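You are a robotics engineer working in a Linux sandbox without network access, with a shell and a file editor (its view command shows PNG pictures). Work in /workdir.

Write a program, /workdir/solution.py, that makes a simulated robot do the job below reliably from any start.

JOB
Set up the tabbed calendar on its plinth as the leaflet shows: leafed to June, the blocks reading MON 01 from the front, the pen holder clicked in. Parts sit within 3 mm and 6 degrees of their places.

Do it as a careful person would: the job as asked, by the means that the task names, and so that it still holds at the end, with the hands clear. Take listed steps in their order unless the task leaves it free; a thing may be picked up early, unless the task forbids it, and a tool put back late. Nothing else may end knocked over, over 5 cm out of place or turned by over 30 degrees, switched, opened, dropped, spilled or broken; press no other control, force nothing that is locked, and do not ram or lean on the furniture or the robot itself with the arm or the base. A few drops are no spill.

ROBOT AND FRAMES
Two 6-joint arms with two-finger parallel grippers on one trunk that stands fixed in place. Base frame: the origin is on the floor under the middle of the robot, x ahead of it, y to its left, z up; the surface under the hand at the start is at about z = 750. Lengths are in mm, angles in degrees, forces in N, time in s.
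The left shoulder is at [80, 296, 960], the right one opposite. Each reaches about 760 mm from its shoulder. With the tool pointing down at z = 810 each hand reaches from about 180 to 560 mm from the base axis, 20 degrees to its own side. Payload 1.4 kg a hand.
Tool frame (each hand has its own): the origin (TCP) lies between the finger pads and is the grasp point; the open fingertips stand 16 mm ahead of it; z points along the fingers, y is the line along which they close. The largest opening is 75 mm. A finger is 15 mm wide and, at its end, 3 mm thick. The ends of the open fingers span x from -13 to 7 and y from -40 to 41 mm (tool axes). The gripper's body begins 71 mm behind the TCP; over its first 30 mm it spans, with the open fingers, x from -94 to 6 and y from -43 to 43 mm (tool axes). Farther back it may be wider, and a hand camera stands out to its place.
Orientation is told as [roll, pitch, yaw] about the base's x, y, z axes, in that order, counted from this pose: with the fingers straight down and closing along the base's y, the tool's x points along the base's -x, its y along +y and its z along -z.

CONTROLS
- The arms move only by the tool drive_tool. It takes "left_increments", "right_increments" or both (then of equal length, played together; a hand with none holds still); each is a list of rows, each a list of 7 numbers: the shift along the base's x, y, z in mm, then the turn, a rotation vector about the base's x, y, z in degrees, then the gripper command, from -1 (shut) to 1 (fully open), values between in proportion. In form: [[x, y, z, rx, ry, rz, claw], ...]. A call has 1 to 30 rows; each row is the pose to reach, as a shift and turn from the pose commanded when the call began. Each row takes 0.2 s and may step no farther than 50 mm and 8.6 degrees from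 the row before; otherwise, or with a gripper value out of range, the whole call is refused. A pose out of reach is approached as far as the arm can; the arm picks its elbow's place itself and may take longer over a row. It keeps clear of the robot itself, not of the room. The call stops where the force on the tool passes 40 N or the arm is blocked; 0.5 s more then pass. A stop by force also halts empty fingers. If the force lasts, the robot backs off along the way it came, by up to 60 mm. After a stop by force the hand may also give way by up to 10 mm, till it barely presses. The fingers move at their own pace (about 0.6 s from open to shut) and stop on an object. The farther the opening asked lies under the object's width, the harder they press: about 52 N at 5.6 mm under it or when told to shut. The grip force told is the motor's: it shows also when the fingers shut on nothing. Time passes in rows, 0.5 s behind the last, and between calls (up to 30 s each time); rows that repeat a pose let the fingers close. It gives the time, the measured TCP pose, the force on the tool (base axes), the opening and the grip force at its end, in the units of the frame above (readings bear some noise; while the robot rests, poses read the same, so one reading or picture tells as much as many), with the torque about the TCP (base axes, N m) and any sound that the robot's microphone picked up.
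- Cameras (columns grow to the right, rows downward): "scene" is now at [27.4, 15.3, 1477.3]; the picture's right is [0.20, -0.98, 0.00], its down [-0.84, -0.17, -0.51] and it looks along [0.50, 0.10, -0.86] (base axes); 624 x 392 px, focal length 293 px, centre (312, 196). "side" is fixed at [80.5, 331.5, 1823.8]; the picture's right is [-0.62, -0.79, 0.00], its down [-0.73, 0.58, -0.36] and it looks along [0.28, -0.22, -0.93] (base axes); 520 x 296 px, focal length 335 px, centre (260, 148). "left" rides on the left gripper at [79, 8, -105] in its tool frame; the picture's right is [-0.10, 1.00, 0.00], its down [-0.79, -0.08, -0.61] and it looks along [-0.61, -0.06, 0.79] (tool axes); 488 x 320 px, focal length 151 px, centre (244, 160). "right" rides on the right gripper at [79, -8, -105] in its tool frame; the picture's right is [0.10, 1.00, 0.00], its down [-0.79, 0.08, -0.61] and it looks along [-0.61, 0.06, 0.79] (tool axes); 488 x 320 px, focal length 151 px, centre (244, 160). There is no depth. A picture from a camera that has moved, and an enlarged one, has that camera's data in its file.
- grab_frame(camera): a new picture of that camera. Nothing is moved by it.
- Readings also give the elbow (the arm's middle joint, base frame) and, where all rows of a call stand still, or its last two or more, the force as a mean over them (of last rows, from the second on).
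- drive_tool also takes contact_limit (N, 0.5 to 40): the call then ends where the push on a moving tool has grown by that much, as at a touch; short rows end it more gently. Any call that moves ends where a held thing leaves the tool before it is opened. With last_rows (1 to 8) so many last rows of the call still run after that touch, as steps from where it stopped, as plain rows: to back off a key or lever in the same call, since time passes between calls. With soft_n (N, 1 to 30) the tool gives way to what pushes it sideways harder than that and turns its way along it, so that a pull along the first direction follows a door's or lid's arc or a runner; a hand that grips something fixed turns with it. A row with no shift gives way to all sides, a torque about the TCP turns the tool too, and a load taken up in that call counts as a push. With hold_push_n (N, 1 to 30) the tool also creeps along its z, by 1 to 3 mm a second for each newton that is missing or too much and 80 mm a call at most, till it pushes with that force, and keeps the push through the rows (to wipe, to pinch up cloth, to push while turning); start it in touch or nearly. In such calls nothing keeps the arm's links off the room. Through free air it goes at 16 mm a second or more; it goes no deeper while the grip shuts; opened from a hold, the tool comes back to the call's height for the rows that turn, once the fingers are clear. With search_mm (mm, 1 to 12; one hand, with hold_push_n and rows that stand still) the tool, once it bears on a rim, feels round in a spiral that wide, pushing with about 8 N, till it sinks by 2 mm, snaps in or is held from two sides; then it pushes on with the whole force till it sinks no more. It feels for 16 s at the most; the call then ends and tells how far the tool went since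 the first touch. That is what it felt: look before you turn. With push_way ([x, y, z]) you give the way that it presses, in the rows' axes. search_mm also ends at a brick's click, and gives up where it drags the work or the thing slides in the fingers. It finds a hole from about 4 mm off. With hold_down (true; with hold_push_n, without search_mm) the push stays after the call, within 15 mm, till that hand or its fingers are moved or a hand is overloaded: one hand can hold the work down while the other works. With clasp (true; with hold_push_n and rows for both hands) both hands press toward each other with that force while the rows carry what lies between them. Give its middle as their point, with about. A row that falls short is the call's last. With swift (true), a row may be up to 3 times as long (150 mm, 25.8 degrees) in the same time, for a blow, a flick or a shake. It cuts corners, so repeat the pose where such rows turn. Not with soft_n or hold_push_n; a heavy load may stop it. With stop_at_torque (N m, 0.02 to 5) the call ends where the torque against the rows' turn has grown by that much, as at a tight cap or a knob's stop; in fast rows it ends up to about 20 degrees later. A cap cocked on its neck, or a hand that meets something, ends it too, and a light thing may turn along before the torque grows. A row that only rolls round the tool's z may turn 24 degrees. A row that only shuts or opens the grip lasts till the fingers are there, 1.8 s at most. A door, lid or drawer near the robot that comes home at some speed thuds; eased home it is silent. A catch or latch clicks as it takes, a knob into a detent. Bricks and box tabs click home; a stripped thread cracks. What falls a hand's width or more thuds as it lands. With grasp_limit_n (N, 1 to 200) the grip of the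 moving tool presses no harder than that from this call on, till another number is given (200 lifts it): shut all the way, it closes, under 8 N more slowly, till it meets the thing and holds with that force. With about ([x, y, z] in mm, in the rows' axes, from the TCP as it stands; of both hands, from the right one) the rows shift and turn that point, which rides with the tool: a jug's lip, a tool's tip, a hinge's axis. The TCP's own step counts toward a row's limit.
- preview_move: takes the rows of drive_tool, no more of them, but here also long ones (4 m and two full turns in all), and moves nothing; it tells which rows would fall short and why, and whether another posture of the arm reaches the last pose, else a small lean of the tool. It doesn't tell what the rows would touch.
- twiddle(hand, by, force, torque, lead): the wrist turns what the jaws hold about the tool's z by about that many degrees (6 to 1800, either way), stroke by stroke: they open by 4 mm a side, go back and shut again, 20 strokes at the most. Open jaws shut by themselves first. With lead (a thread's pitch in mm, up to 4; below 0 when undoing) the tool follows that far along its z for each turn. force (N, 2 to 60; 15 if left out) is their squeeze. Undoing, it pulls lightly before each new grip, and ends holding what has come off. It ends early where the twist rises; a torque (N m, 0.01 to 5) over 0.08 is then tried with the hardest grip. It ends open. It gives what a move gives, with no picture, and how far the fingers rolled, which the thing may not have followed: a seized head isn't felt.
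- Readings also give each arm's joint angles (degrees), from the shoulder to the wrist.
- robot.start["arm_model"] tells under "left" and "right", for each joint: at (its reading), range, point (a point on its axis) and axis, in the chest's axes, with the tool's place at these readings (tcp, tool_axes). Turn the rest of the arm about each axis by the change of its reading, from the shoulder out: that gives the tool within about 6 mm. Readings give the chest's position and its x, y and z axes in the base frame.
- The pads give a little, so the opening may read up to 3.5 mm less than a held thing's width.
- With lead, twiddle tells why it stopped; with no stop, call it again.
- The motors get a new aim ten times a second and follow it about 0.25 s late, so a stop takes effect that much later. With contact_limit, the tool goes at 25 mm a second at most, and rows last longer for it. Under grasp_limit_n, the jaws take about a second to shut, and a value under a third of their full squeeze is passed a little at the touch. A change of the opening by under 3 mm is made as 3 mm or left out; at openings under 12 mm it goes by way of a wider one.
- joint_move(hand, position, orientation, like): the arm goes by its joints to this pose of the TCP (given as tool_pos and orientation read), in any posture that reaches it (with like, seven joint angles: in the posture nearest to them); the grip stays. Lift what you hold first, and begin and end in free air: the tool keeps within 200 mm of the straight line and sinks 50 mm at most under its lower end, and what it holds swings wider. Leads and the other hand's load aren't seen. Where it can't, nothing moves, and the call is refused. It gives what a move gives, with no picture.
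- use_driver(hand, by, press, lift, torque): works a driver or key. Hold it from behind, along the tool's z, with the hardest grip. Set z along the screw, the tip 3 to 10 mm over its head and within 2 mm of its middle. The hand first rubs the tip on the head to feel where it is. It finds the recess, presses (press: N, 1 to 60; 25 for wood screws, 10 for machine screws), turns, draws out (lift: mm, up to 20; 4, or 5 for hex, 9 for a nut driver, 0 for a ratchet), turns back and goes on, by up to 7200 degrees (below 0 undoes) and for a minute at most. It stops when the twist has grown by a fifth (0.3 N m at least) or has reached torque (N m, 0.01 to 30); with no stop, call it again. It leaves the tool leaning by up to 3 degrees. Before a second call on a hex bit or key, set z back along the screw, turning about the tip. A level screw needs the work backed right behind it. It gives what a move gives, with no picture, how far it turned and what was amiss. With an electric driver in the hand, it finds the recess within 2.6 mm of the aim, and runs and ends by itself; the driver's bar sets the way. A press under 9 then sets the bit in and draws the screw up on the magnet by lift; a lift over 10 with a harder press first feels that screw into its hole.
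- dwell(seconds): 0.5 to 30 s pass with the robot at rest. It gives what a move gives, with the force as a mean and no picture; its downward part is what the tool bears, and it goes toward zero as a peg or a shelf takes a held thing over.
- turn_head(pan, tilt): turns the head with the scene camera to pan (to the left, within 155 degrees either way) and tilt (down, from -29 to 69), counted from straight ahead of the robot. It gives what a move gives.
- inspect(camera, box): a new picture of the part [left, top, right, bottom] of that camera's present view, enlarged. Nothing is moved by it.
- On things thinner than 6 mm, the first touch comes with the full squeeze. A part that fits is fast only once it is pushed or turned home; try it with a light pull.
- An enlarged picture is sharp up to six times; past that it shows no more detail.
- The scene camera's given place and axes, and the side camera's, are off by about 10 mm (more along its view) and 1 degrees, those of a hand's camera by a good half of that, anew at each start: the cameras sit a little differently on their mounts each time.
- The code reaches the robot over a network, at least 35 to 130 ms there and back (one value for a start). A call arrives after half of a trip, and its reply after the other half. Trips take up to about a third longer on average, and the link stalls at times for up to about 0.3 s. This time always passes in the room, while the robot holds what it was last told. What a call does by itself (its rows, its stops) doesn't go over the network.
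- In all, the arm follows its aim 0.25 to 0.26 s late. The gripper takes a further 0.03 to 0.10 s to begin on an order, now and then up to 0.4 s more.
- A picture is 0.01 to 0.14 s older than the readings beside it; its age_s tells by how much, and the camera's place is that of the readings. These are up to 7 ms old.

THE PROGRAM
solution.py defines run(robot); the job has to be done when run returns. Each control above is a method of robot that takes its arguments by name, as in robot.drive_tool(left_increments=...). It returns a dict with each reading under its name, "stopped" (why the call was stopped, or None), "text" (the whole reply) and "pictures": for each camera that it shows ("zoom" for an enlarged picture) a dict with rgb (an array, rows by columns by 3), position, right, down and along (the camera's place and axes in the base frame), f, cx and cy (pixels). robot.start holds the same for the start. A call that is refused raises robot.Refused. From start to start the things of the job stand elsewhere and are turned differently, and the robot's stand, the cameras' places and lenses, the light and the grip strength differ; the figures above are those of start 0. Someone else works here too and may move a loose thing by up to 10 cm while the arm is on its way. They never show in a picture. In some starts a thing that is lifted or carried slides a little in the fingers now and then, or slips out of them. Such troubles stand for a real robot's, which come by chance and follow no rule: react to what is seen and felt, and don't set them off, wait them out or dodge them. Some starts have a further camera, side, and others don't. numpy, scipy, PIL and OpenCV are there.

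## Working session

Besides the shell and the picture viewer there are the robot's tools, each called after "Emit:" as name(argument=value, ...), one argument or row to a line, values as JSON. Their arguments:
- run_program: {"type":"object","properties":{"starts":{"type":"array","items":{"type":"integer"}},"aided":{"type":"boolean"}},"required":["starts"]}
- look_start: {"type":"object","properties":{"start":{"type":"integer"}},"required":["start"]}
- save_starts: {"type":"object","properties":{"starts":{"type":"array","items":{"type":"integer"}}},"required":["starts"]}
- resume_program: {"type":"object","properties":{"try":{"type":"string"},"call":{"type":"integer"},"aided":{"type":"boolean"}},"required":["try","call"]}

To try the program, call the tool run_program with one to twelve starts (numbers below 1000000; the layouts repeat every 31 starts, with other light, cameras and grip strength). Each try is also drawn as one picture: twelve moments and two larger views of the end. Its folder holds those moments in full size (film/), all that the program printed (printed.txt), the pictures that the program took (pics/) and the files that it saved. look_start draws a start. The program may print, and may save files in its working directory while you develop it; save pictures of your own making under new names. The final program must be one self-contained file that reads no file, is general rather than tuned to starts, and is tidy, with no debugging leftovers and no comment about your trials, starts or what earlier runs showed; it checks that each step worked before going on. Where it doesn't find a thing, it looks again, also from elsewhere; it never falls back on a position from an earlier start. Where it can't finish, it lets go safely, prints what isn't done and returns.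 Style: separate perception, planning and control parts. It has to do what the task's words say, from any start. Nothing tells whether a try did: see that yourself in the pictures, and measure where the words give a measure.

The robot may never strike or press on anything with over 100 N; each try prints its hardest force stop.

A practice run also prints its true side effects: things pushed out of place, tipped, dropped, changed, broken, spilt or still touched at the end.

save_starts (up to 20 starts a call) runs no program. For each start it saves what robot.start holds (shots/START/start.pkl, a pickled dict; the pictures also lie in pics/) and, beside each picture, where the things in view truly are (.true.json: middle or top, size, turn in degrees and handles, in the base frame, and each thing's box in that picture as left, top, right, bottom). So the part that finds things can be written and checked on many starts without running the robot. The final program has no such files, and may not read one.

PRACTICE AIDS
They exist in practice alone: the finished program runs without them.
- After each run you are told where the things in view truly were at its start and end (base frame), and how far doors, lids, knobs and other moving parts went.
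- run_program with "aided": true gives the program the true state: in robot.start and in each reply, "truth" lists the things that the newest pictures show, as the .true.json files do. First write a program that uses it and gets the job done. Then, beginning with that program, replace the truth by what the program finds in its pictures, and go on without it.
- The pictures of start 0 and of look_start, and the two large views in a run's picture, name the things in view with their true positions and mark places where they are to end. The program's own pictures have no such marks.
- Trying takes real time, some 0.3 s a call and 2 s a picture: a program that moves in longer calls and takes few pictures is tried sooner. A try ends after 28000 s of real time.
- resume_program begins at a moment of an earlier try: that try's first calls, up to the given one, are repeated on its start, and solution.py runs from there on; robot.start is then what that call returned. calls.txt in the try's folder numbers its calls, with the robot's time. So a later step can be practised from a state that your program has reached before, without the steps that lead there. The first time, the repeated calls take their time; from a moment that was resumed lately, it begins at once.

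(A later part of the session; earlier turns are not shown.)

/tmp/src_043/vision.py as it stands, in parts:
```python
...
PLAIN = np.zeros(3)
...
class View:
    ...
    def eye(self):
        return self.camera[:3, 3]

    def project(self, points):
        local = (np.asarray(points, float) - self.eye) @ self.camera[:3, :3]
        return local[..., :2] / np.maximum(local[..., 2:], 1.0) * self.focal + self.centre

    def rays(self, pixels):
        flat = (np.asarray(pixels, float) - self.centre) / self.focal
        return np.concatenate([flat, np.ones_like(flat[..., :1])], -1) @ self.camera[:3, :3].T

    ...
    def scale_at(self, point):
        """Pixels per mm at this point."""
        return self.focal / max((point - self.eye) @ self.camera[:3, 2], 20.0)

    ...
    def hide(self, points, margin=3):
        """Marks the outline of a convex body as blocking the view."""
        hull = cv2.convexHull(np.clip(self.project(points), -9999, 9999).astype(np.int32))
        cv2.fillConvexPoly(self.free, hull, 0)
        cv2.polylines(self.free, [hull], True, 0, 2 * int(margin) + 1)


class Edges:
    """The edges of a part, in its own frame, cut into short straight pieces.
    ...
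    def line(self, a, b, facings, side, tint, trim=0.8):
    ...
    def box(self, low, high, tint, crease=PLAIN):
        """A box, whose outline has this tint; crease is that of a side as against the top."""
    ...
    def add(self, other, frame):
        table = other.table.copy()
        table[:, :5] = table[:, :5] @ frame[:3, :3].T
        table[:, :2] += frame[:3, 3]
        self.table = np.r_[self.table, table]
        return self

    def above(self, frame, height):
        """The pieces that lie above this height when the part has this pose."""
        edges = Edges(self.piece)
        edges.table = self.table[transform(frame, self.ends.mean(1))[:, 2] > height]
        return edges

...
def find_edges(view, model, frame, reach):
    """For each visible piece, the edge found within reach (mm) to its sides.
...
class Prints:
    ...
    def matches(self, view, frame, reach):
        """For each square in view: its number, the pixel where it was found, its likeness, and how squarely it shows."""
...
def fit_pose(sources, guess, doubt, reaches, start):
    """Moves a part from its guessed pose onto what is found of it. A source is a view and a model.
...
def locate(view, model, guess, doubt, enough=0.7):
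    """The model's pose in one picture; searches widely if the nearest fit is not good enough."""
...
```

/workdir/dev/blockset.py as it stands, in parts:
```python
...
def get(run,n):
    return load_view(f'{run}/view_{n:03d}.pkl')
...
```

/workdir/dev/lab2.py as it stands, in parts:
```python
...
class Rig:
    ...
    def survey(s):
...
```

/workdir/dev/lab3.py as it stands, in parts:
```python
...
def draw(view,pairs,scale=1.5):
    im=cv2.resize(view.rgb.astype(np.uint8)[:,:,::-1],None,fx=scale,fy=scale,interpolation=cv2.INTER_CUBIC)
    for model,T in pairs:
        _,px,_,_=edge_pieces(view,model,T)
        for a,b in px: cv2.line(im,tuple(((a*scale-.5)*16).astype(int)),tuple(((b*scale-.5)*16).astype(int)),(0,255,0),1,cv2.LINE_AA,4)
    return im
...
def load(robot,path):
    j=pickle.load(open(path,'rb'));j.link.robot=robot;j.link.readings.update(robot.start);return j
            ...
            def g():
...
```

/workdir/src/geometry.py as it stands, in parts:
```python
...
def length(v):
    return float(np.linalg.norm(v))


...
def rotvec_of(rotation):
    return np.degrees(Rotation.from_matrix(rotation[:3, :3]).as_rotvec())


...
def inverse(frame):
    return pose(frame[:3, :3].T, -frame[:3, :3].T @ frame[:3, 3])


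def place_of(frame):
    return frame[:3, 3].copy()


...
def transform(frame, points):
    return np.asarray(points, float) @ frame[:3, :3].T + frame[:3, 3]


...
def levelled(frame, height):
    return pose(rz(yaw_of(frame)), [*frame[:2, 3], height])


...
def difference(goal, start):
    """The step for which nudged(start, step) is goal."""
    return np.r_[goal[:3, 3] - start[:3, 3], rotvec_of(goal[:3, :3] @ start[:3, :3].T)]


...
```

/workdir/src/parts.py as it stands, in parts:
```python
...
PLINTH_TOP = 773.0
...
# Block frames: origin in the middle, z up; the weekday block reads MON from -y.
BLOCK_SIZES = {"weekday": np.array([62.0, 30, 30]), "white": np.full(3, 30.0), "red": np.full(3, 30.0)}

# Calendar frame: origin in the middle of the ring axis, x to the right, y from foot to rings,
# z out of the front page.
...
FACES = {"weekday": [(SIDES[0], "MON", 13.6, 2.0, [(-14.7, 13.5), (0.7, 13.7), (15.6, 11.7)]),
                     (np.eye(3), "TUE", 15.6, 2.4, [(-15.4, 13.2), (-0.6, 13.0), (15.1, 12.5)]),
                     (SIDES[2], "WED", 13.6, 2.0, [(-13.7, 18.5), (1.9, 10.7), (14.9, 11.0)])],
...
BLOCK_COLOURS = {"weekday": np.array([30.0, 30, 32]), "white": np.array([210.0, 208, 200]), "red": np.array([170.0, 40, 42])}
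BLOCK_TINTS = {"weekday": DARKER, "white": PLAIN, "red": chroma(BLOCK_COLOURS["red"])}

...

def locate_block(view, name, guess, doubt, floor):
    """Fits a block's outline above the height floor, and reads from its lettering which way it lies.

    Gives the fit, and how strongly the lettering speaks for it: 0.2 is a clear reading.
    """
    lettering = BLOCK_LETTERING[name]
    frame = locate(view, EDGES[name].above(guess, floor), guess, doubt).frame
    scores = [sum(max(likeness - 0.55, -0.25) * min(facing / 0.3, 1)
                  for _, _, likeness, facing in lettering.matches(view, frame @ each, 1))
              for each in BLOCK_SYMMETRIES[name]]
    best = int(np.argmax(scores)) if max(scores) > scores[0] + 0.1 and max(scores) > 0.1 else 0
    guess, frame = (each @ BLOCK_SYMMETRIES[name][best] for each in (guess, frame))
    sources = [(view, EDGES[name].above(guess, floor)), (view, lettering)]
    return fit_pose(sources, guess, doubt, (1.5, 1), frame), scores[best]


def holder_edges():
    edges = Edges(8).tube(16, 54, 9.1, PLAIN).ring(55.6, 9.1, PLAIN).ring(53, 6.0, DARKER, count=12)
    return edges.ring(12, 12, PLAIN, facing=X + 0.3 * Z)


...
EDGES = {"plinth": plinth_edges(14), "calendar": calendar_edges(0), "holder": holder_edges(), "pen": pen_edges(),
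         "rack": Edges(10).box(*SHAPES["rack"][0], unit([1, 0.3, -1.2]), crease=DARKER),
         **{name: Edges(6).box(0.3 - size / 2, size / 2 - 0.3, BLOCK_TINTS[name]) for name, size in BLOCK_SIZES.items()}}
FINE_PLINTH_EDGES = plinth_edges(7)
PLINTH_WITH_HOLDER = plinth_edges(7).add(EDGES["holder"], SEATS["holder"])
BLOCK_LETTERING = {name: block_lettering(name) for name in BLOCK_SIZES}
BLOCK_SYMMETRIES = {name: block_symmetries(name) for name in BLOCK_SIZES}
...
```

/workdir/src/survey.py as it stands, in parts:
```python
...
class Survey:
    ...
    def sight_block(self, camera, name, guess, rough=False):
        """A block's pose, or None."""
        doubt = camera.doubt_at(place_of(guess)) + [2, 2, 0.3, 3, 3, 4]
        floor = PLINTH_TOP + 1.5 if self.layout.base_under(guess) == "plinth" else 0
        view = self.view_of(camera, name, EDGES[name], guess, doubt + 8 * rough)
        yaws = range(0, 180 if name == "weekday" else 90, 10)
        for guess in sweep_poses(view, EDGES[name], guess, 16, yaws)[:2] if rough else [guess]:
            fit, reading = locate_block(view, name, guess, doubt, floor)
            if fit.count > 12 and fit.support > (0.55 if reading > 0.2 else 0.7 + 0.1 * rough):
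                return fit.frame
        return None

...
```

```bash
cd /workdir && python3 - <<'EOF'
p='src/parts.py';s=open(p).read()
old=s[s.index('def locate_block'):s.index('def holder_edges')]
new='''def block_edges(name, tint):
    return Edges(6).box(0.3 - BLOCK_SIZES[name] / 2, BLOCK_SIZES[name] / 2 - 0.3, tint)


def locate_block(view, name, guess, doubt, floor):
    """Fits a block's outline above the height floor, and reads from its lettering which way it lies.

    Gives the fit, and how strongly the lettering speaks for it. A block that is clearly read
    need not show its own tint, which a glare may hide.
    """
    lettering = BLOCK_LETTERING[name]

    def read(frame):
        scores = [sum(max(likeness - 0.55, -0.25) * min(facing / 0.3, 1)
                      for _, _, likeness, facing in lettering.matches(view, frame @ each, 1))
                  for each in BLOCK_SYMMETRIES[name]]
        best = int(np.argmax(scores)) if max(scores) > scores[0] + 0.1 and max(scores) > 0.1 else 0
        prior, frame = (each @ BLOCK_SYMMETRIES[name][best] for each in (guess, frame))
        outlines = [EDGES[name], block_edges(name, PLAIN)][:1 + (scores[best] > CLEAR_READING)]
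        fits = [fit_pose([(view, each.above(prior, floor)), (view, lettering)], prior, doubt, (1.5, 1), frame) for each in outlines]
        return (fits[0] if fits[0].support > fits[-1].support - 0.1 else fits[-1]), scores[best]

    starts = locate(view, EDGES[name].above(guess, floor), guess, doubt), fit_pose([(view, lettering)], guess, doubt, (9, 5, 3), guess)
    return max((read(start.frame) for start in starts), key=lambda each: each[0].support + each[1] / 3)


'''
s=s.replace(old,new)
s=s.replace("**{name: Edges(6).box(0.3 - size / 2, size / 2 - 0.3, BLOCK_TINTS[name]) for name, size in BLOCK_SIZES.items()}}","**{name: block_edges(name, tint) for name, tint in BLOCK_TINTS.items()}}")
s=s.replace('BLOCK_TINTS = {','CLEAR_READING = 0.2\nBLOCK_TINTS = {')
open(p,'w').write(s)
p='src/survey.py';s=open(p).read()
s=s.replace("reading > 0.2","reading > CLEAR_READING")
open(p,'w').write(s)
EOF
cat > /tmp/e1.py <<'EOF'
from blockset import *
old=pickle.load(open('/tmp/old_blocks.pkl','rb'))
ok=lambda s,c,r: c>12 and s>(0.55 if r>0.2 else 0.7)
from multiprocessing import Pool
def f(k):
    run,n=k;name=old[k][0]
    v,d=get(run,n);g=d['guess'];floor=PLINTH_TOP+1.5 if g[2,3]>776 else 0
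    fit,r=locate_block(v,name,g,d['doubt'],floor)
    return k,(fit.support,fit.count,r,fit.frame,g)
if __name__=='__main__':
    with Pool(2) as p: new=dict(p.map(f,list(old)))
    pickle.dump(new,open('/tmp/new_blocks.pkl','wb'))
    st={}
    for k,o in old.items():
        n=new[k];a,b=ok(*o[3:6]),ok(*n[:3]);d=difference(n[3],o[6])
        st[a,b]=st.get((a,b),0)+1
        if a!=b or (a and (length(d[:3])>1.2 or length(d[3:])>2.5)):
            print(k[0][5:],k[1],o[0],'head' if o[1] else 'hand','pl' if o[2] else '','old %.2f %d %.2f'%o[3:6],'new %.2f %d %.2f'%n[:3],'d',d,'from guess',difference(n[3],n[4]))
    print(st)
EOF
time ./py /tmp/e1.py | sed -E 's/ +/ /g; s/\[ /[/g'
```

```text
041_start0 93 red hand old 0.85 31 -0.25 new 0.95 35 0.42 d [1. -0.6 -1.1 1.7 4.7 -0.4] from guess [1. 0.5 2.8 -0.3 -3.2 -1.2]
047_start12 90 weekday hand old 0.84 42 1.20 new 0.89 45 1.27 d [0.1 -0.6 1.4 0.5 -0.2 0. ] from guess [-2.9 -0.8 -1.2 -0.3 0.3 0.4]
047_start15 94 red hand old 0.84 31 0.35 new 0.95 35 0.41 d [1.1 -0.3 -1.7 0.1 0.2 -0. ] from guess [-1.4 -1.8 -1.7 -1.3 -0.7 0.7]
047_start5 68 weekday hand old 0.80 41 1.11 new 0.96 49 1.23 d [0.7 -1.6 1.9 0.3 -0. -0.1] from guess [-3. 0.8 -2.2 1.1 0. 0.5]
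047_start5 92 red hand old 0.81 30 0.39 new 0.95 35 0.40 d [1.3 0.3 -2. -0.2 0.5 -0. ] from guess [-1.1 -0.9 -2.3 0.2 1.5 0.7]
049_start2 92 weekday head old 0.69 50 2.27 new 0.75 54 2.41 d [0. -0.5 -0.1 2.4 0.6 0.9] from guess [0.1 -0.5 -0.2 2.4 0.6 0.8]
049_start2 126 weekday hand pl old 0.52 28 -1.05 new 0.72 39 1.81 d [-2.2 3. 5.5 -0.6 3.5 0.1] from guess [-1.3 5.5 -1.3 1. 2.7 0.3]
049_start2 173 weekday hand pl old 0.54 29 -1.17 new 0.77 41 1.82 d [7.3 -1.1 3.4 -3.2 -8.2 -1.4] from guess [-2.3 6. -0.7 -0.7 0.7 -0.4]
049_start2 220 weekday hand pl old 0.63 34 0.19 new 0.76 41 1.80 d [2.8 4.9 -14.5 -0. 1.7 -0.5] from guess [-2.1 7. -3.4 1.5 1.3 0. ]
049_start2 240 weekday head pl old 0.49 26 2.35 new 0.59 24 2.16 d [-1.6 0.6 -0.1 -1.1 2.5 0.5] from guess [-1.4 0.8 -0.1 1.6 3.4 1.4]
049_start2 267 weekday hand pl old 0.74 34 0.52 new 0.74 40 1.79 d [1.4 4.1 -11.9 -2. 5. -0.6] from guess [-1.9 6.5 -2.4 0.7 1. -0.1]
049_start2 268 weekday hand pl old 0.53 32 0.23 new 0.78 48 2.34 d [0.1 -0.2 -3.1 -1.8 6.6 -1.9] from guess [6. -1.1 -7.8 -2.8 4.5 -1.5]
049_start2 302 weekday hand pl old 0.53 20 -0.44 new 0.76 40 1.76 d [-0.7 10.6 3.5 -0.3 4.2 -0.5] from guess [-0.3 9.7 3.3 -1. 1.6 0.1]
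049_start2 349 weekday hand pl old 0.71 29 1.16 new 0.79 42 1.79 d [-1.1 -1. 2.7 -5.1 -0.9 -2.2] from guess [-1. 9.7 1.2 -1.8 4. -0.6]
049_start3 98 red hand old 0.84 31 0.37 new 0.97 36 0.37 d [0.9 1.6 -2.6 -0.6 0.5 -0.2] from guess [-2.5 3.3 -3.5 0.9 0.3 0.2]
049_start4 108 weekday hand pl old 0.54 29 -1.15 new 0.90 37 1.83 d [-1.1 4.4 -1.5 3.2 4. 0.7] from guess [-1.6 4.5 -7.2 1.8 4.6 0.8]
049_start4 128 weekday head pl old 0.42 21 2.26 new 0.74 37 2.26 d [-0.9 0.9 -0. 1.1 2.3 0.6] from guess [-1.9 1.3 -0.1 -0.5 6.1 -0.2]
049_start4 155 weekday hand pl old 0.80 33 1.76 new 0.88 36 1.84 d [0.6 1.4 -5.3 0.9 0.5 0.2] from guess [-1.6 4.3 -7. 2. 4.7 0.8]
049_start4 156 weekday hand pl old 0.48 24 -1.22 new 0.82 41 2.38 d [4.9 -0.3 1.7 0. 1.8 0.1] from guess [5.4 -3.8 2.6 -1.1 -3.6 -0.7]
049_start4 160 weekday head pl old 0.44 22 2.24 new 0.76 31 2.24 d [-0.7 0.1 0. 0.6 1.8 0.3] from guess [1.4 -2.7 0. -0.2 1.8 0. ]
049_start4 187 weekday hand pl old 0.75 40 1.76 new 0.75 40 1.86 d [-0.7 -0.2 1.4 -0.2 1.6 -0.1] from guess [0.1 -0.3 1. -2.2 0.6 -0.4]
049_start4 188 weekday hand pl old 0.51 25 -1.22 new 0.84 42 2.38 d [4.3 -0.3 2. 0.5 2.4 0.9] from guess [3.2 -4.4 3.6 1. -2.3 0.1]
049_start4 192 weekday head pl old 0.46 23 2.14 new 0.74 37 2.22 d [-0.7 0.8 -0.1 1. 1.8 0.5] from guess [0.9 -2. -0.1 1.5 2.8 0.1]
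049_start4 219 weekday hand pl old 0.75 40 1.77 new 0.74 39 1.85 d [-0.7 -0.2 1.5 -0.2 1.8 -0.2] from guess [-0.6 -0.1 0.8 0. 1.4 -0.1]
049_start4 220 weekday hand pl old 0.52 25 -1.23 new 0.70 34 2.38 d [5.6 0.1 0.4 0.3 4.2 -0. ] from guess [5. -2.8 2.9 1. -0.3 -0.5]
049_start4 224 weekday head pl old 0.47 23 2.20 new 0.78 31 2.20 d [-0.5 0.3 -0. -1.1 1.4 -0.7] from guess [1. -2.3 -0. -1.8 3. -1.6]
049_start4 251 weekday hand pl old 0.77 40 1.76 new 0.90 36 1.85 d [0.7 1.9 -5.8 3.4 0.4 0.6] from guess [-0.3 1.9 -4.1 3. 2.1 0.6]
049_start4 252 weekday hand pl old 0.47 23 -1.21 new 0.82 41 2.39 d [5. -0.4 1.6 0. 1.7 0.1] from guess [5.3 -3.6 2.1 0.8 -3.7 -0.7]
049_start4 256 weekday head pl old 0.47 23 2.13 new 0.78 39 2.13 d [-0.6 -0.3 0. -0.8 1.4 -0.4] from guess [1. -1.9 0.1 0.2 1.7 -0.6]
049_start4 283 weekday hand pl old 0.76 41 1.76 new 0.86 45 1.85 d [-0.4 1.2 -3. 3.1 2.8 0.5] from guess [0. 1.7 -4. 3.5 1.3 0.6]
049_start4 337 weekday head pl old 0.56 23 -1.17 new 0.72 36 2.24 d [6.7 -0.9 0. -0.2 -5.6 -0.2] from guess [1.4 -2.8 -0.1 1.2 3.1 -0.1]
049_start4 364 weekday hand pl old 0.74 39 0.66 new 0.75 40 1.82 d [-0.7 -0.1 1.4 -0.1 1.6 -0. ] from guess [0.4 -0.3 -0.3 1. 1.2 -0. ]
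049_start4 365 weekday hand pl old 0.73 32 1.22 new 0.84 42 1.18 d [0. -0.2 0.8 -1.7 -3.5 0. ] from guess [-1. -1.2 4.6 -1.7 -3.5 -0. ]
049_start6 73 weekday head pl old 0.62 33 2.24 new 0.80 43 2.34 d [-1.8 -0.2 -0.1 -0.1 4.5 -0.3] from guess [-1. -0.4 -0.2 -1.4 3.1 -0.6]
049_start6 85 red hand old 0.81 30 0.38 new 0.95 35 0.41 d [1.2 0.2 -2. -0.1 0.5 -0.1] from guess [-0.9 0.1 -1.8 -0.2 1.4 0.4]
049_start7 79 weekday head pl old 0.63 34 1.58 new 0.63 33 2.33 d [-1.2 -0.3 -0.1 -0.7 2.9 0. ] from guess [-0.5 -0.6 -0.1 -1.2 1.8 0.2]
049_start7 82 white hand old 0.78 28 0.38 new 0.78 28 0.43 d [1.8 -2.7 1.9 -0.9 -0.5 -0.5] from guess [-1.9 0.1 0.8 1.2 1.4 0.7]
049_start8 73 weekday head pl old 0.54 29 2.11 new 0.76 41 2.11 d [-1.1 -0.3 -0. -0.8 2.9 -0.3] from guess [-1.7 -0.5 0. 1. 6.2 0.8]
049_start8 117 red hand old 0.74 20 -0.25 new 1.00 27 0.42 d [-0.3 2.9 -3.1 -6.9 1. 0.3] from guess [-3.5 4.1 -1.7 0.5 -0.2 0.5]
049_start8 154 weekday head pl old 0.52 28 2.08 new 0.78 42 2.04 d [-0.8 1.6 -0.2 1.9 2.2 1.3] from guess [-0.7 -1.1 -0.1 3.3 1.8 1.5]
049_start8 181 weekday hand pl old 0.72 39 1.79 new 0.70 38 1.89 d [0.4 0.5 -1.2 1.3 -0.6 0.3] from guess [0.3 0.1 -0.7 0.4 -0.6 0.1]
049_start9 89 white hand old 0.84 31 -0.25 new 0.95 35 0.40 d [0.7 0.5 -0.7 -3.1 3.7 -0.2] from guess [-0.6 -1. 4.3 1.7 -0.7 -0.1]
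{(True, True): 208, (False, False): 503, (False, True): 19}
real	1m40.884s
user	3m6.218s
sys	0m11.277s
```

```bash
cd /workdir && cat > /tmp/e2.py <<'EOF'
from blockset import *
from vision import *
old=pickle.load(open('/tmp/old_blocks.pkl','rb'));new=pickle.load(open('/tmp/new_blocks.pkl','rb'))
ims=[];seen=set()
for k,o in old.items():
    n=new[k]
    if o[1] and o[2] and n[2]>0.2 and n[0]>0.55 and (k[0],o[0]) not in seen and o[0]=='weekday':
        seen.add((k[0],o[0]));v,d=get(*k);F=n[3]
        L=levelled(F,PLINTH_TOP+9.6)
        fit=fit_pose([(v,BLOCK_LETTERING[o[0]][3:6])],L,(3,3,.01,.01,.01,2),(3,2,1),L);F=fit.frame
        res=[]
        for j,px,lk,fc in BLOCK_LETTERING[o[0]].matches(v,F,2):
            sq=F@BLOCK_LETTERING[o[0]].squares[j];r=v.rays(px);t=(place_of(sq)-v.eye)@sq[:3,2]/(r@sq[:3,2]);res.append(transform(inverse(sq),v.eye+t*r)[:2])
        mid,found,nor,cl=find_edges(v,block_edges('weekday',PLAIN).above(F,775),F,1.5)
        loc=transform(inverse(F),mid);miss=((found-v.project(mid))*nor).sum(-1)/v.scale_at(place_of(F))*np.sign(nor[:,1])
        top=loc[:,2]>14
        print(k[0][5:],'MON',np.mean(res[:3],0),'back',np.median(miss[top&(loc[:,1]>14)]).round(1),'front',np.median(miss[top&(loc[:,1]<-14)]).round(1),'free tilt',rotvec_of(inverse(L)@n[3]))
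        c=v.project(place_of(F)).astype(int);im=draw(v,[(EDGES['weekday'],F)],3);ims.append(im[max(c[1]*3-170,0):,max(c[0]*3-210,0):][:320,:420])
ims=[cv2.resize(i,(420,320)) for i in ims][:9]
cv2.imwrite('/tmp/a.png',np.vstack([np.hstack(ims[i:i+3]) for i in (0,3,6)]))
EOF
./py /tmp/e2.py
```

```text
041_start0 MON [0.  0.7] back 0.3 front -0.8 free tilt [-2.9 -1.8 -0. ]
041_start13 MON [-0.6  2.2] back 0.1 front -1.1 free tilt [-3.2  4.   0.1]
047_start12 MON [0.3 1.2] back 0.5 front -1.2 free tilt [-2.3 -3.  -0.1]
047_start15 MON [0.  0.9] back 0.6 front -1.2 free tilt [-2.7 -2.  -0. ]
047_start5 MON [0.  0.7] back 0.7 front -1.0 free tilt [-2.8 -2.4 -0.1]
049_start1 MON [-0.   0.7] back 0.2 front -0.9 free tilt [-1.6 -2.3 -0. ]
049_start2 MON [-0.2  1. ] back 0.5 front -1.1 free tilt [-3.3  1.7  0.1]
049_start3 MON [0.  0.8] back 0.2 front -0.7 free tilt [-2.8 -2.2 -0.1]
049_start4 MON [-0.1  1. ] back 0.5 front -1.2 free tilt [-6.1 -0.4 -0. ]
049_start6 MON [-0.   0.7] back 0.1 front -0.9 free tilt [-3.1 -1.3 -0. ]
049_start7 MON [-0.1  0.7] back 0.4 front -1.0 free tilt [-1.8 -1.2 -0. ]
049_start8 MON [-0.1  1. ] back 0.5 front -1.2 free tilt [-6.2  1.   0.1]
049_start9 MON [0.1 0.7] back 0.3 front -1.1 free tilt [-3.7 -4.  -0.1]
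050_start7 MON [-0.1  0.8] back 0.5 front -1.0 free tilt [-0.6 -2.3 -0. ]
```

View /tmp/a.png

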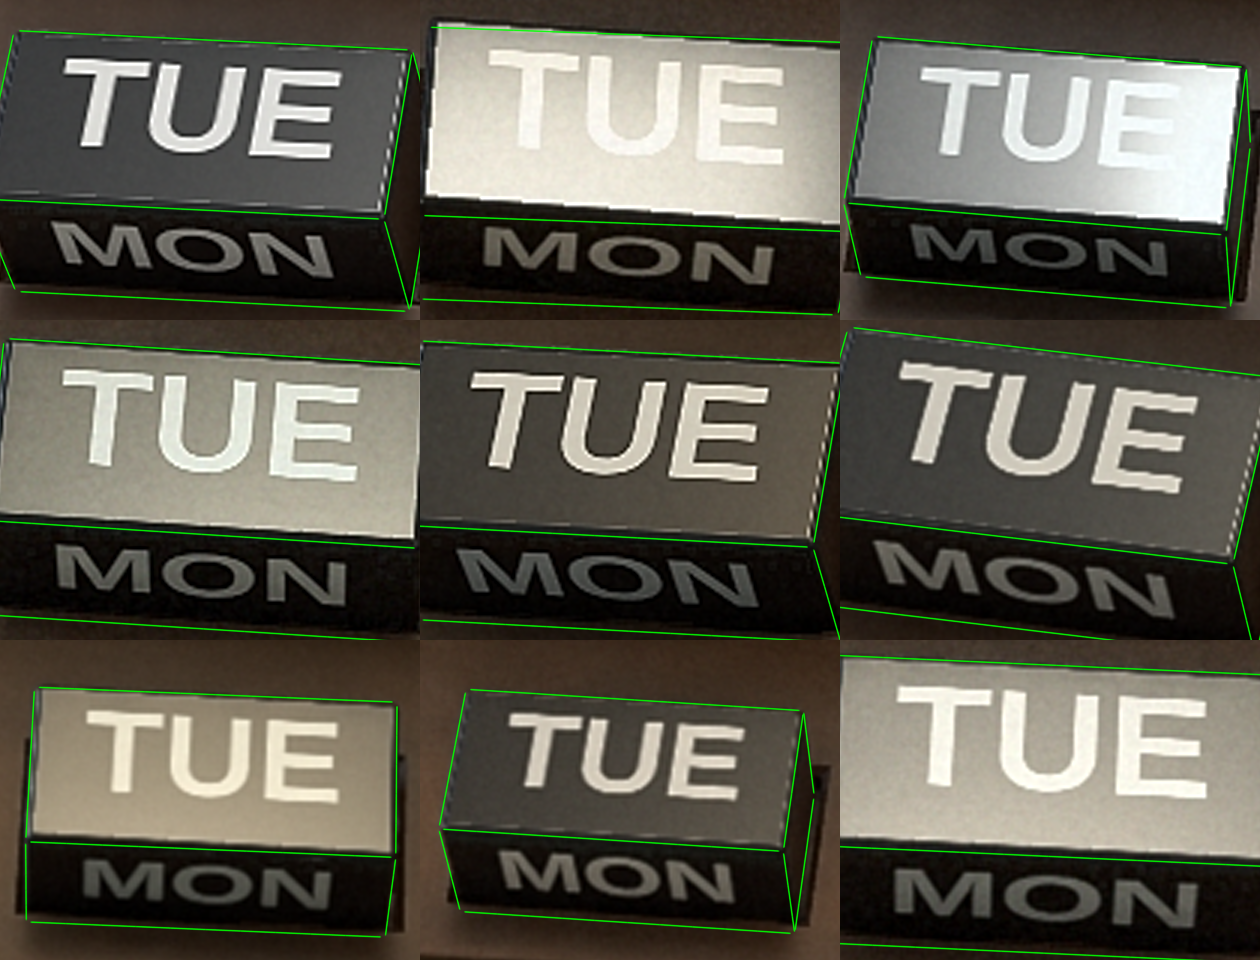

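```bash
cd /workdir && sed -i 's/"TUE", 15.6, 2.4/"TUE", 15.6, 2.0/' src/parts.py && cat > /tmp/e3.py <<'EOF'
from blockset import *
import parts
old=pickle.load(open('/tmp/old_blocks.pkl','rb'));new=pickle.load(open('/tmp/new_blocks.pkl','rb'))
seen=set();ks=[]
for k,o in old.items():
    n=new[k]
    if o[1] and o[2] and n[2]>0.2 and n[0]>0.55 and (k[0],o[0]) not in seen:
        seen.add((k[0],o[0]));ks.append(k)
for tilt in (3.1,1.5):
  print('doubt',tilt)
  for name in BLOCK_SIZES:
    out=[]
    for k in ks:
        if old[k][0]!=name: continue
        v,d=get(*k);g=d['guess'];db=np.array(d['doubt']);db[3:5]=tilt
        fit,r=locate_block(v,name,g,db,PLINTH_TOP+1.5);F=fit.frame
        out.append([*rotvec_of(inverse(levelled(F,780))@F)[:2],fit.support,r])
    out=np.array(out);print(name,'rx',out[:,0],'\n   ry',out[:,1],'\n   sup',(out[:,2]*100).astype(int),'read',out[:,3].min().round(2))
EOF
./py /tmp/e3.py
```

```text
doubt 3.1
weekday rx [-1.9 -3.2 -2.4 -2.7 -2.9 -1.9 -5.8 -2.4 -6.1 -3.2 -2.3 -6.2 -3.8 -2.6] 
   ry [-2.   4.  -1.1 -2.1 -2.6 -2.7  1.  -2.  -0.5 -1.2 -2.8  0.7 -0.9 -2.9] 
   sup [75 66 76 84 83 81 80 87 76 79 69 90 74 68] read 1.36
white rx [-0.1  0.7 -0.2  0.2 -0.2 -0.2  0.1  0.2  0.2 -0.5 -0.5  0.4  0.3 -0.4] 
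   ry [ 0.4 -0.4  0.3  0.2  0.3  0.1 -0.7  0.3 -1.2  0.8  0.9 -1.3  0.8  1.4] 
   sup [ 90  91 100  95  93  91  91  91  91  93  94  94  91  91] read 0.35
red rx [-2.6 -2.5 -2.9 -3.  -2.9 -3.1 -1.5 -1.7 -2.4 -2.3 -2.5 -1.7 -2.9 -2.6] 
   ry [-0.5  0.9  0.2 -0.1 -0.6 -0.3 -0.6 -0.3 -0.6 -0.6 -0.4  0.   0.2 -0.4] 
   sup [ 85  94 100  97  85  82  95  95  94  95  95  91  95  95] read 0.35
doubt 1.5
weekday rx [-1.5 -3.  -2.  -2.5 -2.6 -0.8 -1.  -1.8 -2.7 -2.9 -1.4 -1.8 -3.2  0. ] 
   ry [-1.8 -0.3 -0.6 -0.9 -2.  -1.5 -0.2 -0.2 -0.8 -0.4 -0.4  0.4 -0.4 -0.9] 
   sup [75 62 73 79 79 81 50 77 49 83 63 51 79 64] read 1.35
white rx [-0.1  0.6 -0.2  0.2 -0.1 -0.2  0.1  0.2  0.1 -0.4 -0.4  0.3  0.2 -0.4] 
   ry [ 0.4 -0.3  0.2  0.2  0.2  0.1 -0.4  0.1 -0.8  0.7  0.6 -1.   0.6  1.2] 
   sup [ 90  91 100  95  91  91  91  91  91  93  91  94  91  91] read 0.35
red rx [-2.1 -2.  -2.4 -2.6 -2.5 -2.6 -1.2 -1.5 -2.2 -2.  -2.  -1.5 -2.4 -2.6] 
   ry [-0.4  0.8  0.2 -0.1 -0.5 -0.2 -0.4 -0.2 -0.6 -0.4 -0.3 -0.   0.2 -0.4] 
   sup [ 85  94 100  97  85  82  95  95  94  95  95  91  95  95] read 0.35
```

```bash
cd /workdir && python3 - <<'EOF'
p='src/parts.py';s=open(p).read()
old=s[s.index('def block_edges'):s.index('def locate_block')]
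new='''def block_edges(name, glaring=False):
    """A bevelled block. Of two faces that show, the squarer one gives the edge between them.

    A glaring face ends at the bevel, and need not have the block's tint.
    """
    edges = Edges(6)
    for face, other in itertools.permutations(np.r_[np.eye(3), -np.eye(3)], 2):
        if face @ other == 0:
            ends = (face + other + np.outer((1, -1), np.cross(face, other))) * BLOCK_SIZES[name] / 2
            inset, tint = (BEVEL * other, PLAIN) if glaring else (0.3 * (face + other), BLOCK_TINTS[name])
            edges.line(*ends - inset, (face, -other), -other, tint, trim=1.1)
            edges.line(*ends - BEVEL * other, (other, face - other), -other, PLAIN, trim=1.1)
    return edges


'''
s=s.replace(old,new)
s=s.replace("**{name: block_edges(name, tint) for name, tint in BLOCK_TINTS.items()}}","**{name: block_edges(name) for name in BLOCK_SIZES}}")
s=s.replace("[EDGES[name], block_edges(name, PLAIN)]","[EDGES[name], GLARING_EDGES[name]]")
s=s.replace("BLOCK_LETTERING = {","GLARING_EDGES = {name: block_edges(name, glaring=True) for name in BLOCK_SIZES}\nBLOCK_LETTERING = {")
s=s.replace('"red": np.full(3, 30.0)}\n','"red": np.full(3, 30.0)}\nBEVEL = 0.9\n')
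s=s.replace('''Gives the fit, and how strongly the lettering speaks for it. A block that is clearly read
    need not show its own tint, which a glare may hide.
''','''Gives the fit, and how strongly the lettering speaks for it.
''')
open(p,'w').write(s)
EOF
sed -i 's/for tilt in (3.1,1.5):/for tilt in (3.1,):/' /tmp/e3.py; ./py /tmp/e3.py;  sed -i 's/if a!=b or (a and (length(d\[:3\])>1.2 or length(d\[3:\])>2.5)):/if (a and not b) or (b and not a and not o[2]) or (a and not o[2] and (length(d[:3])>2.2 or length(d[3:])>3.5)):/' /tmp/e1.py; ./py /tmp/e1.py | sed -E 's/ +/ /g; s/\[ /[/g'
```

```text
doubt 3.1
weekday rx [ 0.  -3.6  0.3 -0.2 -0.2 -0.5 -2.2  0.5 -2.4  0.2 -1.2 -2.4 -0.4 -1.4] 
   ry [ 0.8 -1.7 -1.4 -1.5 -0.4  0.4 -0.6  0.7  0.1  0.2 -0.3 -0.8 -0.5 -0.5] 
   sup [88 85 84 86 81 84 86 85 87 77 83 90 90 89] read 1.35
white rx [2.4 3.8 2.8 3.  2.6 2.7 4.4 2.7 3.  2.  2.1 3.2 3.  2.2] 
   ry [ 0.4 -0.6  0.4  0.   0.2  0.   0.2  0.3 -0.6 -0.5  0.8 -0.7  0.   1.1] 
   sup [ 70  70 100  95  77  77  88  82  72  72  74 100  73  70] read 0.33
red rx [-0.2  0.1 -0.2 -0.5 -0.4 -0.5  1.1  0.6  0.1  0.1  0.   0.8 -0.4 -0.2] 
   ry [-0.3 -0.9  0.1  0.  -0.3  0.1 -2.1 -0.2 -0.1 -0.5 -0.5 -1.8  0.3 -0.3] 
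   sup [ 97  91 100  79  88  94  82  95  77  95  95  88  95 100] read 0.32
041_start0 93 red hand old 0.85 31 -0.25 new 0.97 36 0.42 d [1.1 -0.6 -1. 2.1 5.5 -0.5] from guess [1. 0.5 2.9 0.1 -2.3 -1.3]
047_start12 98 white head old 0.39 12 0.00 new 0.59 13 0.27 d [-0.2 -0.8 -0. -4.7 -1.8 77.2] from guess [0.3 -0.2 0. -3.4 -1. 82. ]
047_start12 106 white hand old 0.88 42 0.29 new 0.70 18 -0.01 d [2.1 0. -0.6 -11. -10. -88.5] from guess [1.4 -0.2 -7.1 -1.8 2.3 0.6]
047_start5 68 weekday hand old 0.80 41 1.11 new 0.86 44 1.23 d [1. -2.5 2.9 -0.8 0.5 -0.2] from guess [-2.7 -0.1 -1.2 -0. 0.5 0.4]
049_start2 358 white hand old 0.97 36 0.40 new 0.92 34 0.41 d [-2.3 0.7 3.2 -0.7 -1.9 -0.2] from guess [-2.5 -0.2 0.8 0.1 -2.3 0.2]
049_start3 11 white head old 0.79 22 0.34 new 0.97 29 0.31 d [0.3 0.1 -0. -2.2 4.4 -0.6] from guess [-1.9 -0.8 -0.1 -3.5 9.7 -10. ]
049_start7 82 white hand old 0.78 28 0.38 new 0.83 30 0.43 d [1.5 -2.3 1.8 -1.9 -1.5 -0.6] from guess [-2.2 0.5 0.7 0.2 0.4 0.6]
049_start8 117 red hand old 0.74 20 -0.25 new 0.96 26 0.42 d [-0.2 2.4 -2.5 -5.3 0.8 0.3] from guess [-3.5 3.6 -1.1 2.1 -0.4 0.5]
049_start9 12 red head old 0.67 32 -0.09 new 0.90 44 0.58 d [-0.1 -0.3 0. 4.7 3.4 1.8] from guess [1.2 1.8 0. 9.2 -2.8 7.6]
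{(True, True): 207, (False, False): 495, (False, True): 27, (True, False): 1}
```

```bash
cd /workdir && python3 - <<'EOF'
p='src/parts.py';s=open(p).read()
s=s.replace('BEVEL = 0.9\n','BEVELS = {"weekday": 0.9, "white": 0.2, "red": 0.9}\n').replace('BEVEL * other','BEVELS[name] * other')
open(p,'w').write(s)
EOF
./py /tmp/e3.py | grep -A2 white; ./py /tmp/e1.py | sed -E 's/ +/ /g; s/\[ /[/g'; ./dbg 047_start12 3 0.6 dbg_106 dbg_098; cp /tmp/a.png /tmp/b.png;  ./dbg 049_start4 2 0.6 dbg_069 dbg_070; ls runs/049_start4 | grep -E "dbg_0(69|7[0-2])"
```

```text
white rx [ 0.1  0.9 -0.1  0.4  0.  -0.1  0.3  0.4  0.4 -0.3 -0.3  0.6  0.5 -0.2] 
   ry [ 0.4 -0.2  0.3  0.2  0.3  0.2 -0.5  0.7 -1.   0.8  0.8 -1.1  0.6  1.2] 
   sup [ 90  91 100  95  90  89  91  91  91  92  95  91  91  88] read 0.35
041_start0 93 red hand old 0.85 31 -0.25 new 0.97 36 0.42 d [1.1 -0.6 -1. 2.1 5.5 -0.5] from guess [1. 0.5 2.9 0.1 -2.3 -1.3]
047_start5 68 weekday hand old 0.80 41 1.11 new 0.86 44 1.23 d [1. -2.5 2.9 -0.8 0.5 -0.2] from guess [-2.7 -0.1 -1.2 -0. 0.5 0.4]
049_start7 82 white hand old 0.78 28 0.38 new 0.83 30 0.43 d [1.7 -2.5 1.8 -1. -0.7 -0.7] from guess [-2. 0.3 0.7 1.1 1.2 0.5]
049_start8 117 red hand old 0.74 20 -0.25 new 0.96 26 0.42 d [-0.2 2.4 -2.5 -5.3 0.8 0.3] from guess [-3.5 3.6 -1.1 2.1 -0.4 0.5]
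049_start9 12 red head old 0.67 32 -0.09 new 0.90 44 0.58 d [-0.1 -0.3 0. 4.7 3.4 1.8] from guess [1.2 1.8 0. 9.2 -2.8 7.6]
049_start9 89 white hand old 0.84 31 -0.25 new 0.95 35 0.40 d [0.8 0.5 -0.8 -2.9 3.5 -0.2] from guess [-0.6 -1. 4.2 1.8 -0.8 -0.2]
{(True, True): 208, (False, False): 496, (False, True): 26}
dbg_106_sight_block_white.png dbg_098_sight_block_white.png
dbg_069_sight_block_weekday.png dbg_070_trouble_right.png
dbg_069_sight_block_weekday.png
dbg_070_trouble_right.png
dbg_071_trouble_head.png
dbg_072_sight_large_plinth.png
```

View /tmp/b.png

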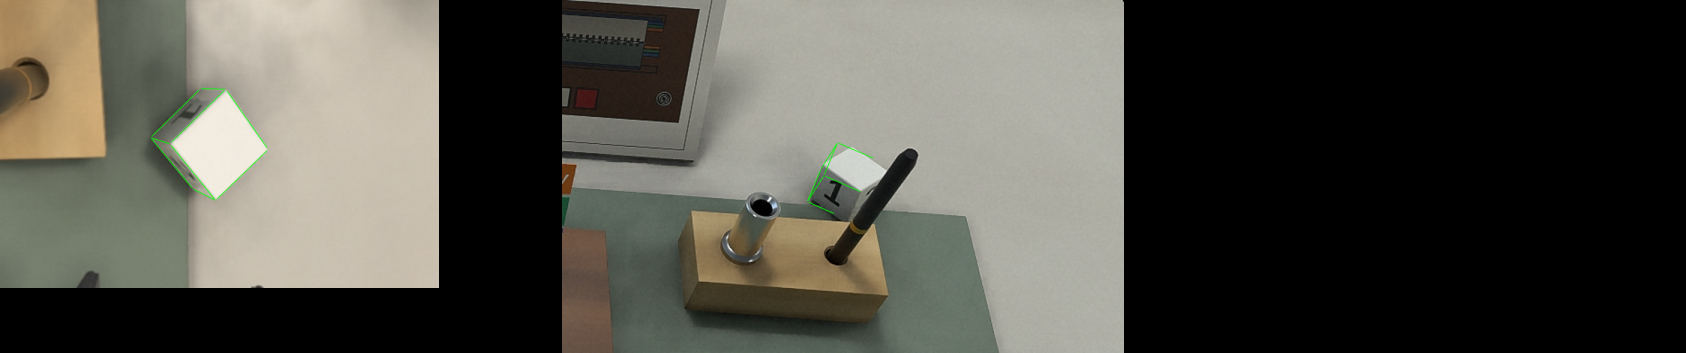

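```bash
cd /workdir && grep -nE "TROUBLE|plinth|hover" runs/049_start4/log.txt | sed -E 's/ +/ /g; s/\[ /[/g' | cut -c1-130 | tail -52 | head -24; ls runs/049_start4 | grep plinth_past | tail -12 | tr '\n' ' '
```

```text
335: [302] sight_large_plinth 0.69 56 [-0. -0. 0. 0. 0. 0.] sp [0.2 0.1 0.2]
343: [309] sight_plinth_past_holder 0.91 41 [-4.1 -0.5 -0.2 0.1 0.6 0.3] sp [0.2 0.5 1.2]
344: [310] sight_plinth_past_holder 0.68 43 [0.8 0.5 -0.1 0.1 -0.1 -0.1] sp [0.2 0.5 0.5]
345:## hover holder right true-believed [-2.5 -1.2 2.6] tilt 16 15 toolz [-0.1 0.2 -1. ] grip [-0.2 -0. 0.5 -0. 1.3 -0. ] call 527
346:## TROUBLE seat_holder the pen holder did not sink into its place call 533 t 701.3 [0.0, 17.3]
347: [313] sight_large_plinth 0.7 57 [0. 0. -0. 0. -0. -0.] sp [0.2 0.1 0.2]
350: [315] sight_plinth_past_holder 0.88 42 [-4. -0.5 -0.4 0.2 0.5 0.3] sp [0.2 0.6 1.3]
351: [316] sight_plinth_past_holder 0.94 33 [-0.5 0.2 -0. 0. 0.1 0.1] sp [0.2 0.4 0.5]
352:## hover holder right true-believed [-3.5 -2.3 3.1] tilt 16 15 toolz [-0.3 -0.1 -1. ] grip [-0.4 -0.1 0.7 -0.1 1.4 -0. ] call 
354: [317] sight_large_plinth 0.67 46 [0. 0. -0. 0. -0. 0.] sp [0.2 0.1 0.2]
355: [318] sight_large_plinth 0.67 46 [-0. 0. -0. 0. -0. -0.] sp [0.2 0.1 0.2]
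358: [320] sight_large_plinth 0.68 48 [-0. -0. -0. 0. -0. 0.] sp [0.2 0.1 0.2]
366: [327] sight_plinth_past_pen 0.78 135 [-1.2 -0.5 0.7 1. 0.4 0. ] sp [0.1 0.1 0.7]
367: [328] sight_plinth_past_pen 0.67 104 [-1.3 2.1 0.1 0. 0. 0.3] sp [0.1 0.1 0.4]
368:## hover pen right true-believed [2.2 -1.1 -1. ] tilt 1 0 toolz [-0.3 0.1 -1. ] grip [-1.1 -0. -2.8 0.1 -0.9 0. ] call 594
370: [329] sight_large_plinth 0.66 44 [0. -0. -0. 0. -0. -0.] sp [0.2 0.1 0.3]
371: [330] sight_large_plinth 0.66 44 [-0. 0. -0. 0. -0. 0.] sp [0.2 0.1 0.3]
380: [336] sight_large_plinth 0.65 43 [0. -0. -0. 0. -0. -0.] sp [0.2 0.1 0.3]
413: [368] sight_plinth_past_weekday 0.28 19 [-10.1 -4.4 0.1 -0. 0.1 0.9] sp [0.2 0.4 1. ]
414:## TROUBLE seat_weekday the plinth is not where it was call 646 t 830.1 [0.0, 29.4]
415: [371] sight_large_plinth 0.73 68 [-4.5 -2.6 -0. 0. -0. 4.2] sp [0.1 0.1 0.2]
418: [373] sight_plinth_past_weekday 0.93 14 [-1. -0.1 0.1 0. 0. 0.4] sp [0.6 4. 1.5]
419:## TROUBLE seat_weekday the plinth is not where it was call 655 t 844.1 [0.0, 29.3]
420: [376] sight_large_plinth 0.73 62 [0.1 -0. -0. 0. -0. -0. ] sp [0.1 0.1 0.2]
dbg_327_sight_plinth_past_pen.png dbg_328_sight_plinth_past_pen.png dbg_368_sight_plinth_past_weekday.png dbg_373_sight_plinth_past_weekday.png dbg_379_sight_plinth_past_weekday.png dbg_384_sight_plinth_past_weekday.png dbg_390_sight_plinth_past_weekday.png dbg_395_sight_plinth_past_weekday.png dbg_401_sight_plinth_past_weekday.png dbg_406_sight_plinth_past_weekday.png dbg_412_sight_plinth_past_weekday.png dbg_417_sight_plinth_past_weekday.png 
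```

```bash
cd /workdir && ./dbg 049_start4 2 0.7 dbg_368 dbg_373 dbg_315 dbg_078; ./tr 049_start4 636 646
```

```text
dbg_368_sight_plinth_past_weekday.png dbg_373_sight_plinth_past_weekday.png dbg_315_sight_plinth_past_holder.png dbg_078_sight_plinth_past_weekday.png
636 821.6 r 1 close_in/glide [396.9, 23.8, 820.3] [2.1, -1.1, 105.0] w 51.5 0.0 F [2.8, 3.5, 0.8] 
637 822.4 r 1 settle/settle [398.1, 21.7, 821.3] [1.8, -0.3, 104.9] w 51.5 0.0 F [1.2, 0.5, -0.3] 
638 823.2 r 1 settle/settle [398.2, 23.5, 822.0] [1.7, -0.7, 104.4] w 51.5 0.1 F [-4.3, -3.0, -0.5] 
 settled True [0.5 0.1 0.7 0.3 0.3 0.3]
639 824.3 r 2 close_in/glide [400.7, 24.9, 801.4] [1.5, -1.3, 104.6] w 51.5 0.0 F [1.9, 2.5, 2.1] 
640 825.1 r 1 settle/settle [398.8, 24.6, 799.6] [1.7, -1.2, 104.7] w 51.5 0.1 F [0.2, -0.5, 0.1] 
 settled True [-0.1 -1.1 -1.6 -0.2 0.1 0. ]
641 826.6 r 1 grasp/open_to [393.0, 22.5, 799.3] [2.7, -1.3, 100.0] w 30.6 48.2 F [1.0, 3.1, 0.4] 
642 828.5 r 4 lift/glide [392.2, 20.9, 839.6] [3.2, -1.2, 99.5] w 29.4 54.7 F [0.0, -0.6, -1.3] 
644 830.1 r 3 bring/go [400.3, 24.3, 843.1] [-0.5, -0.5, 90.4] w 29.4 54.7 F [-0.6, -1.2, -1.0] 
 settled True [-0.8 -1.8 0.3 -0.4 0.1 0.1]
```

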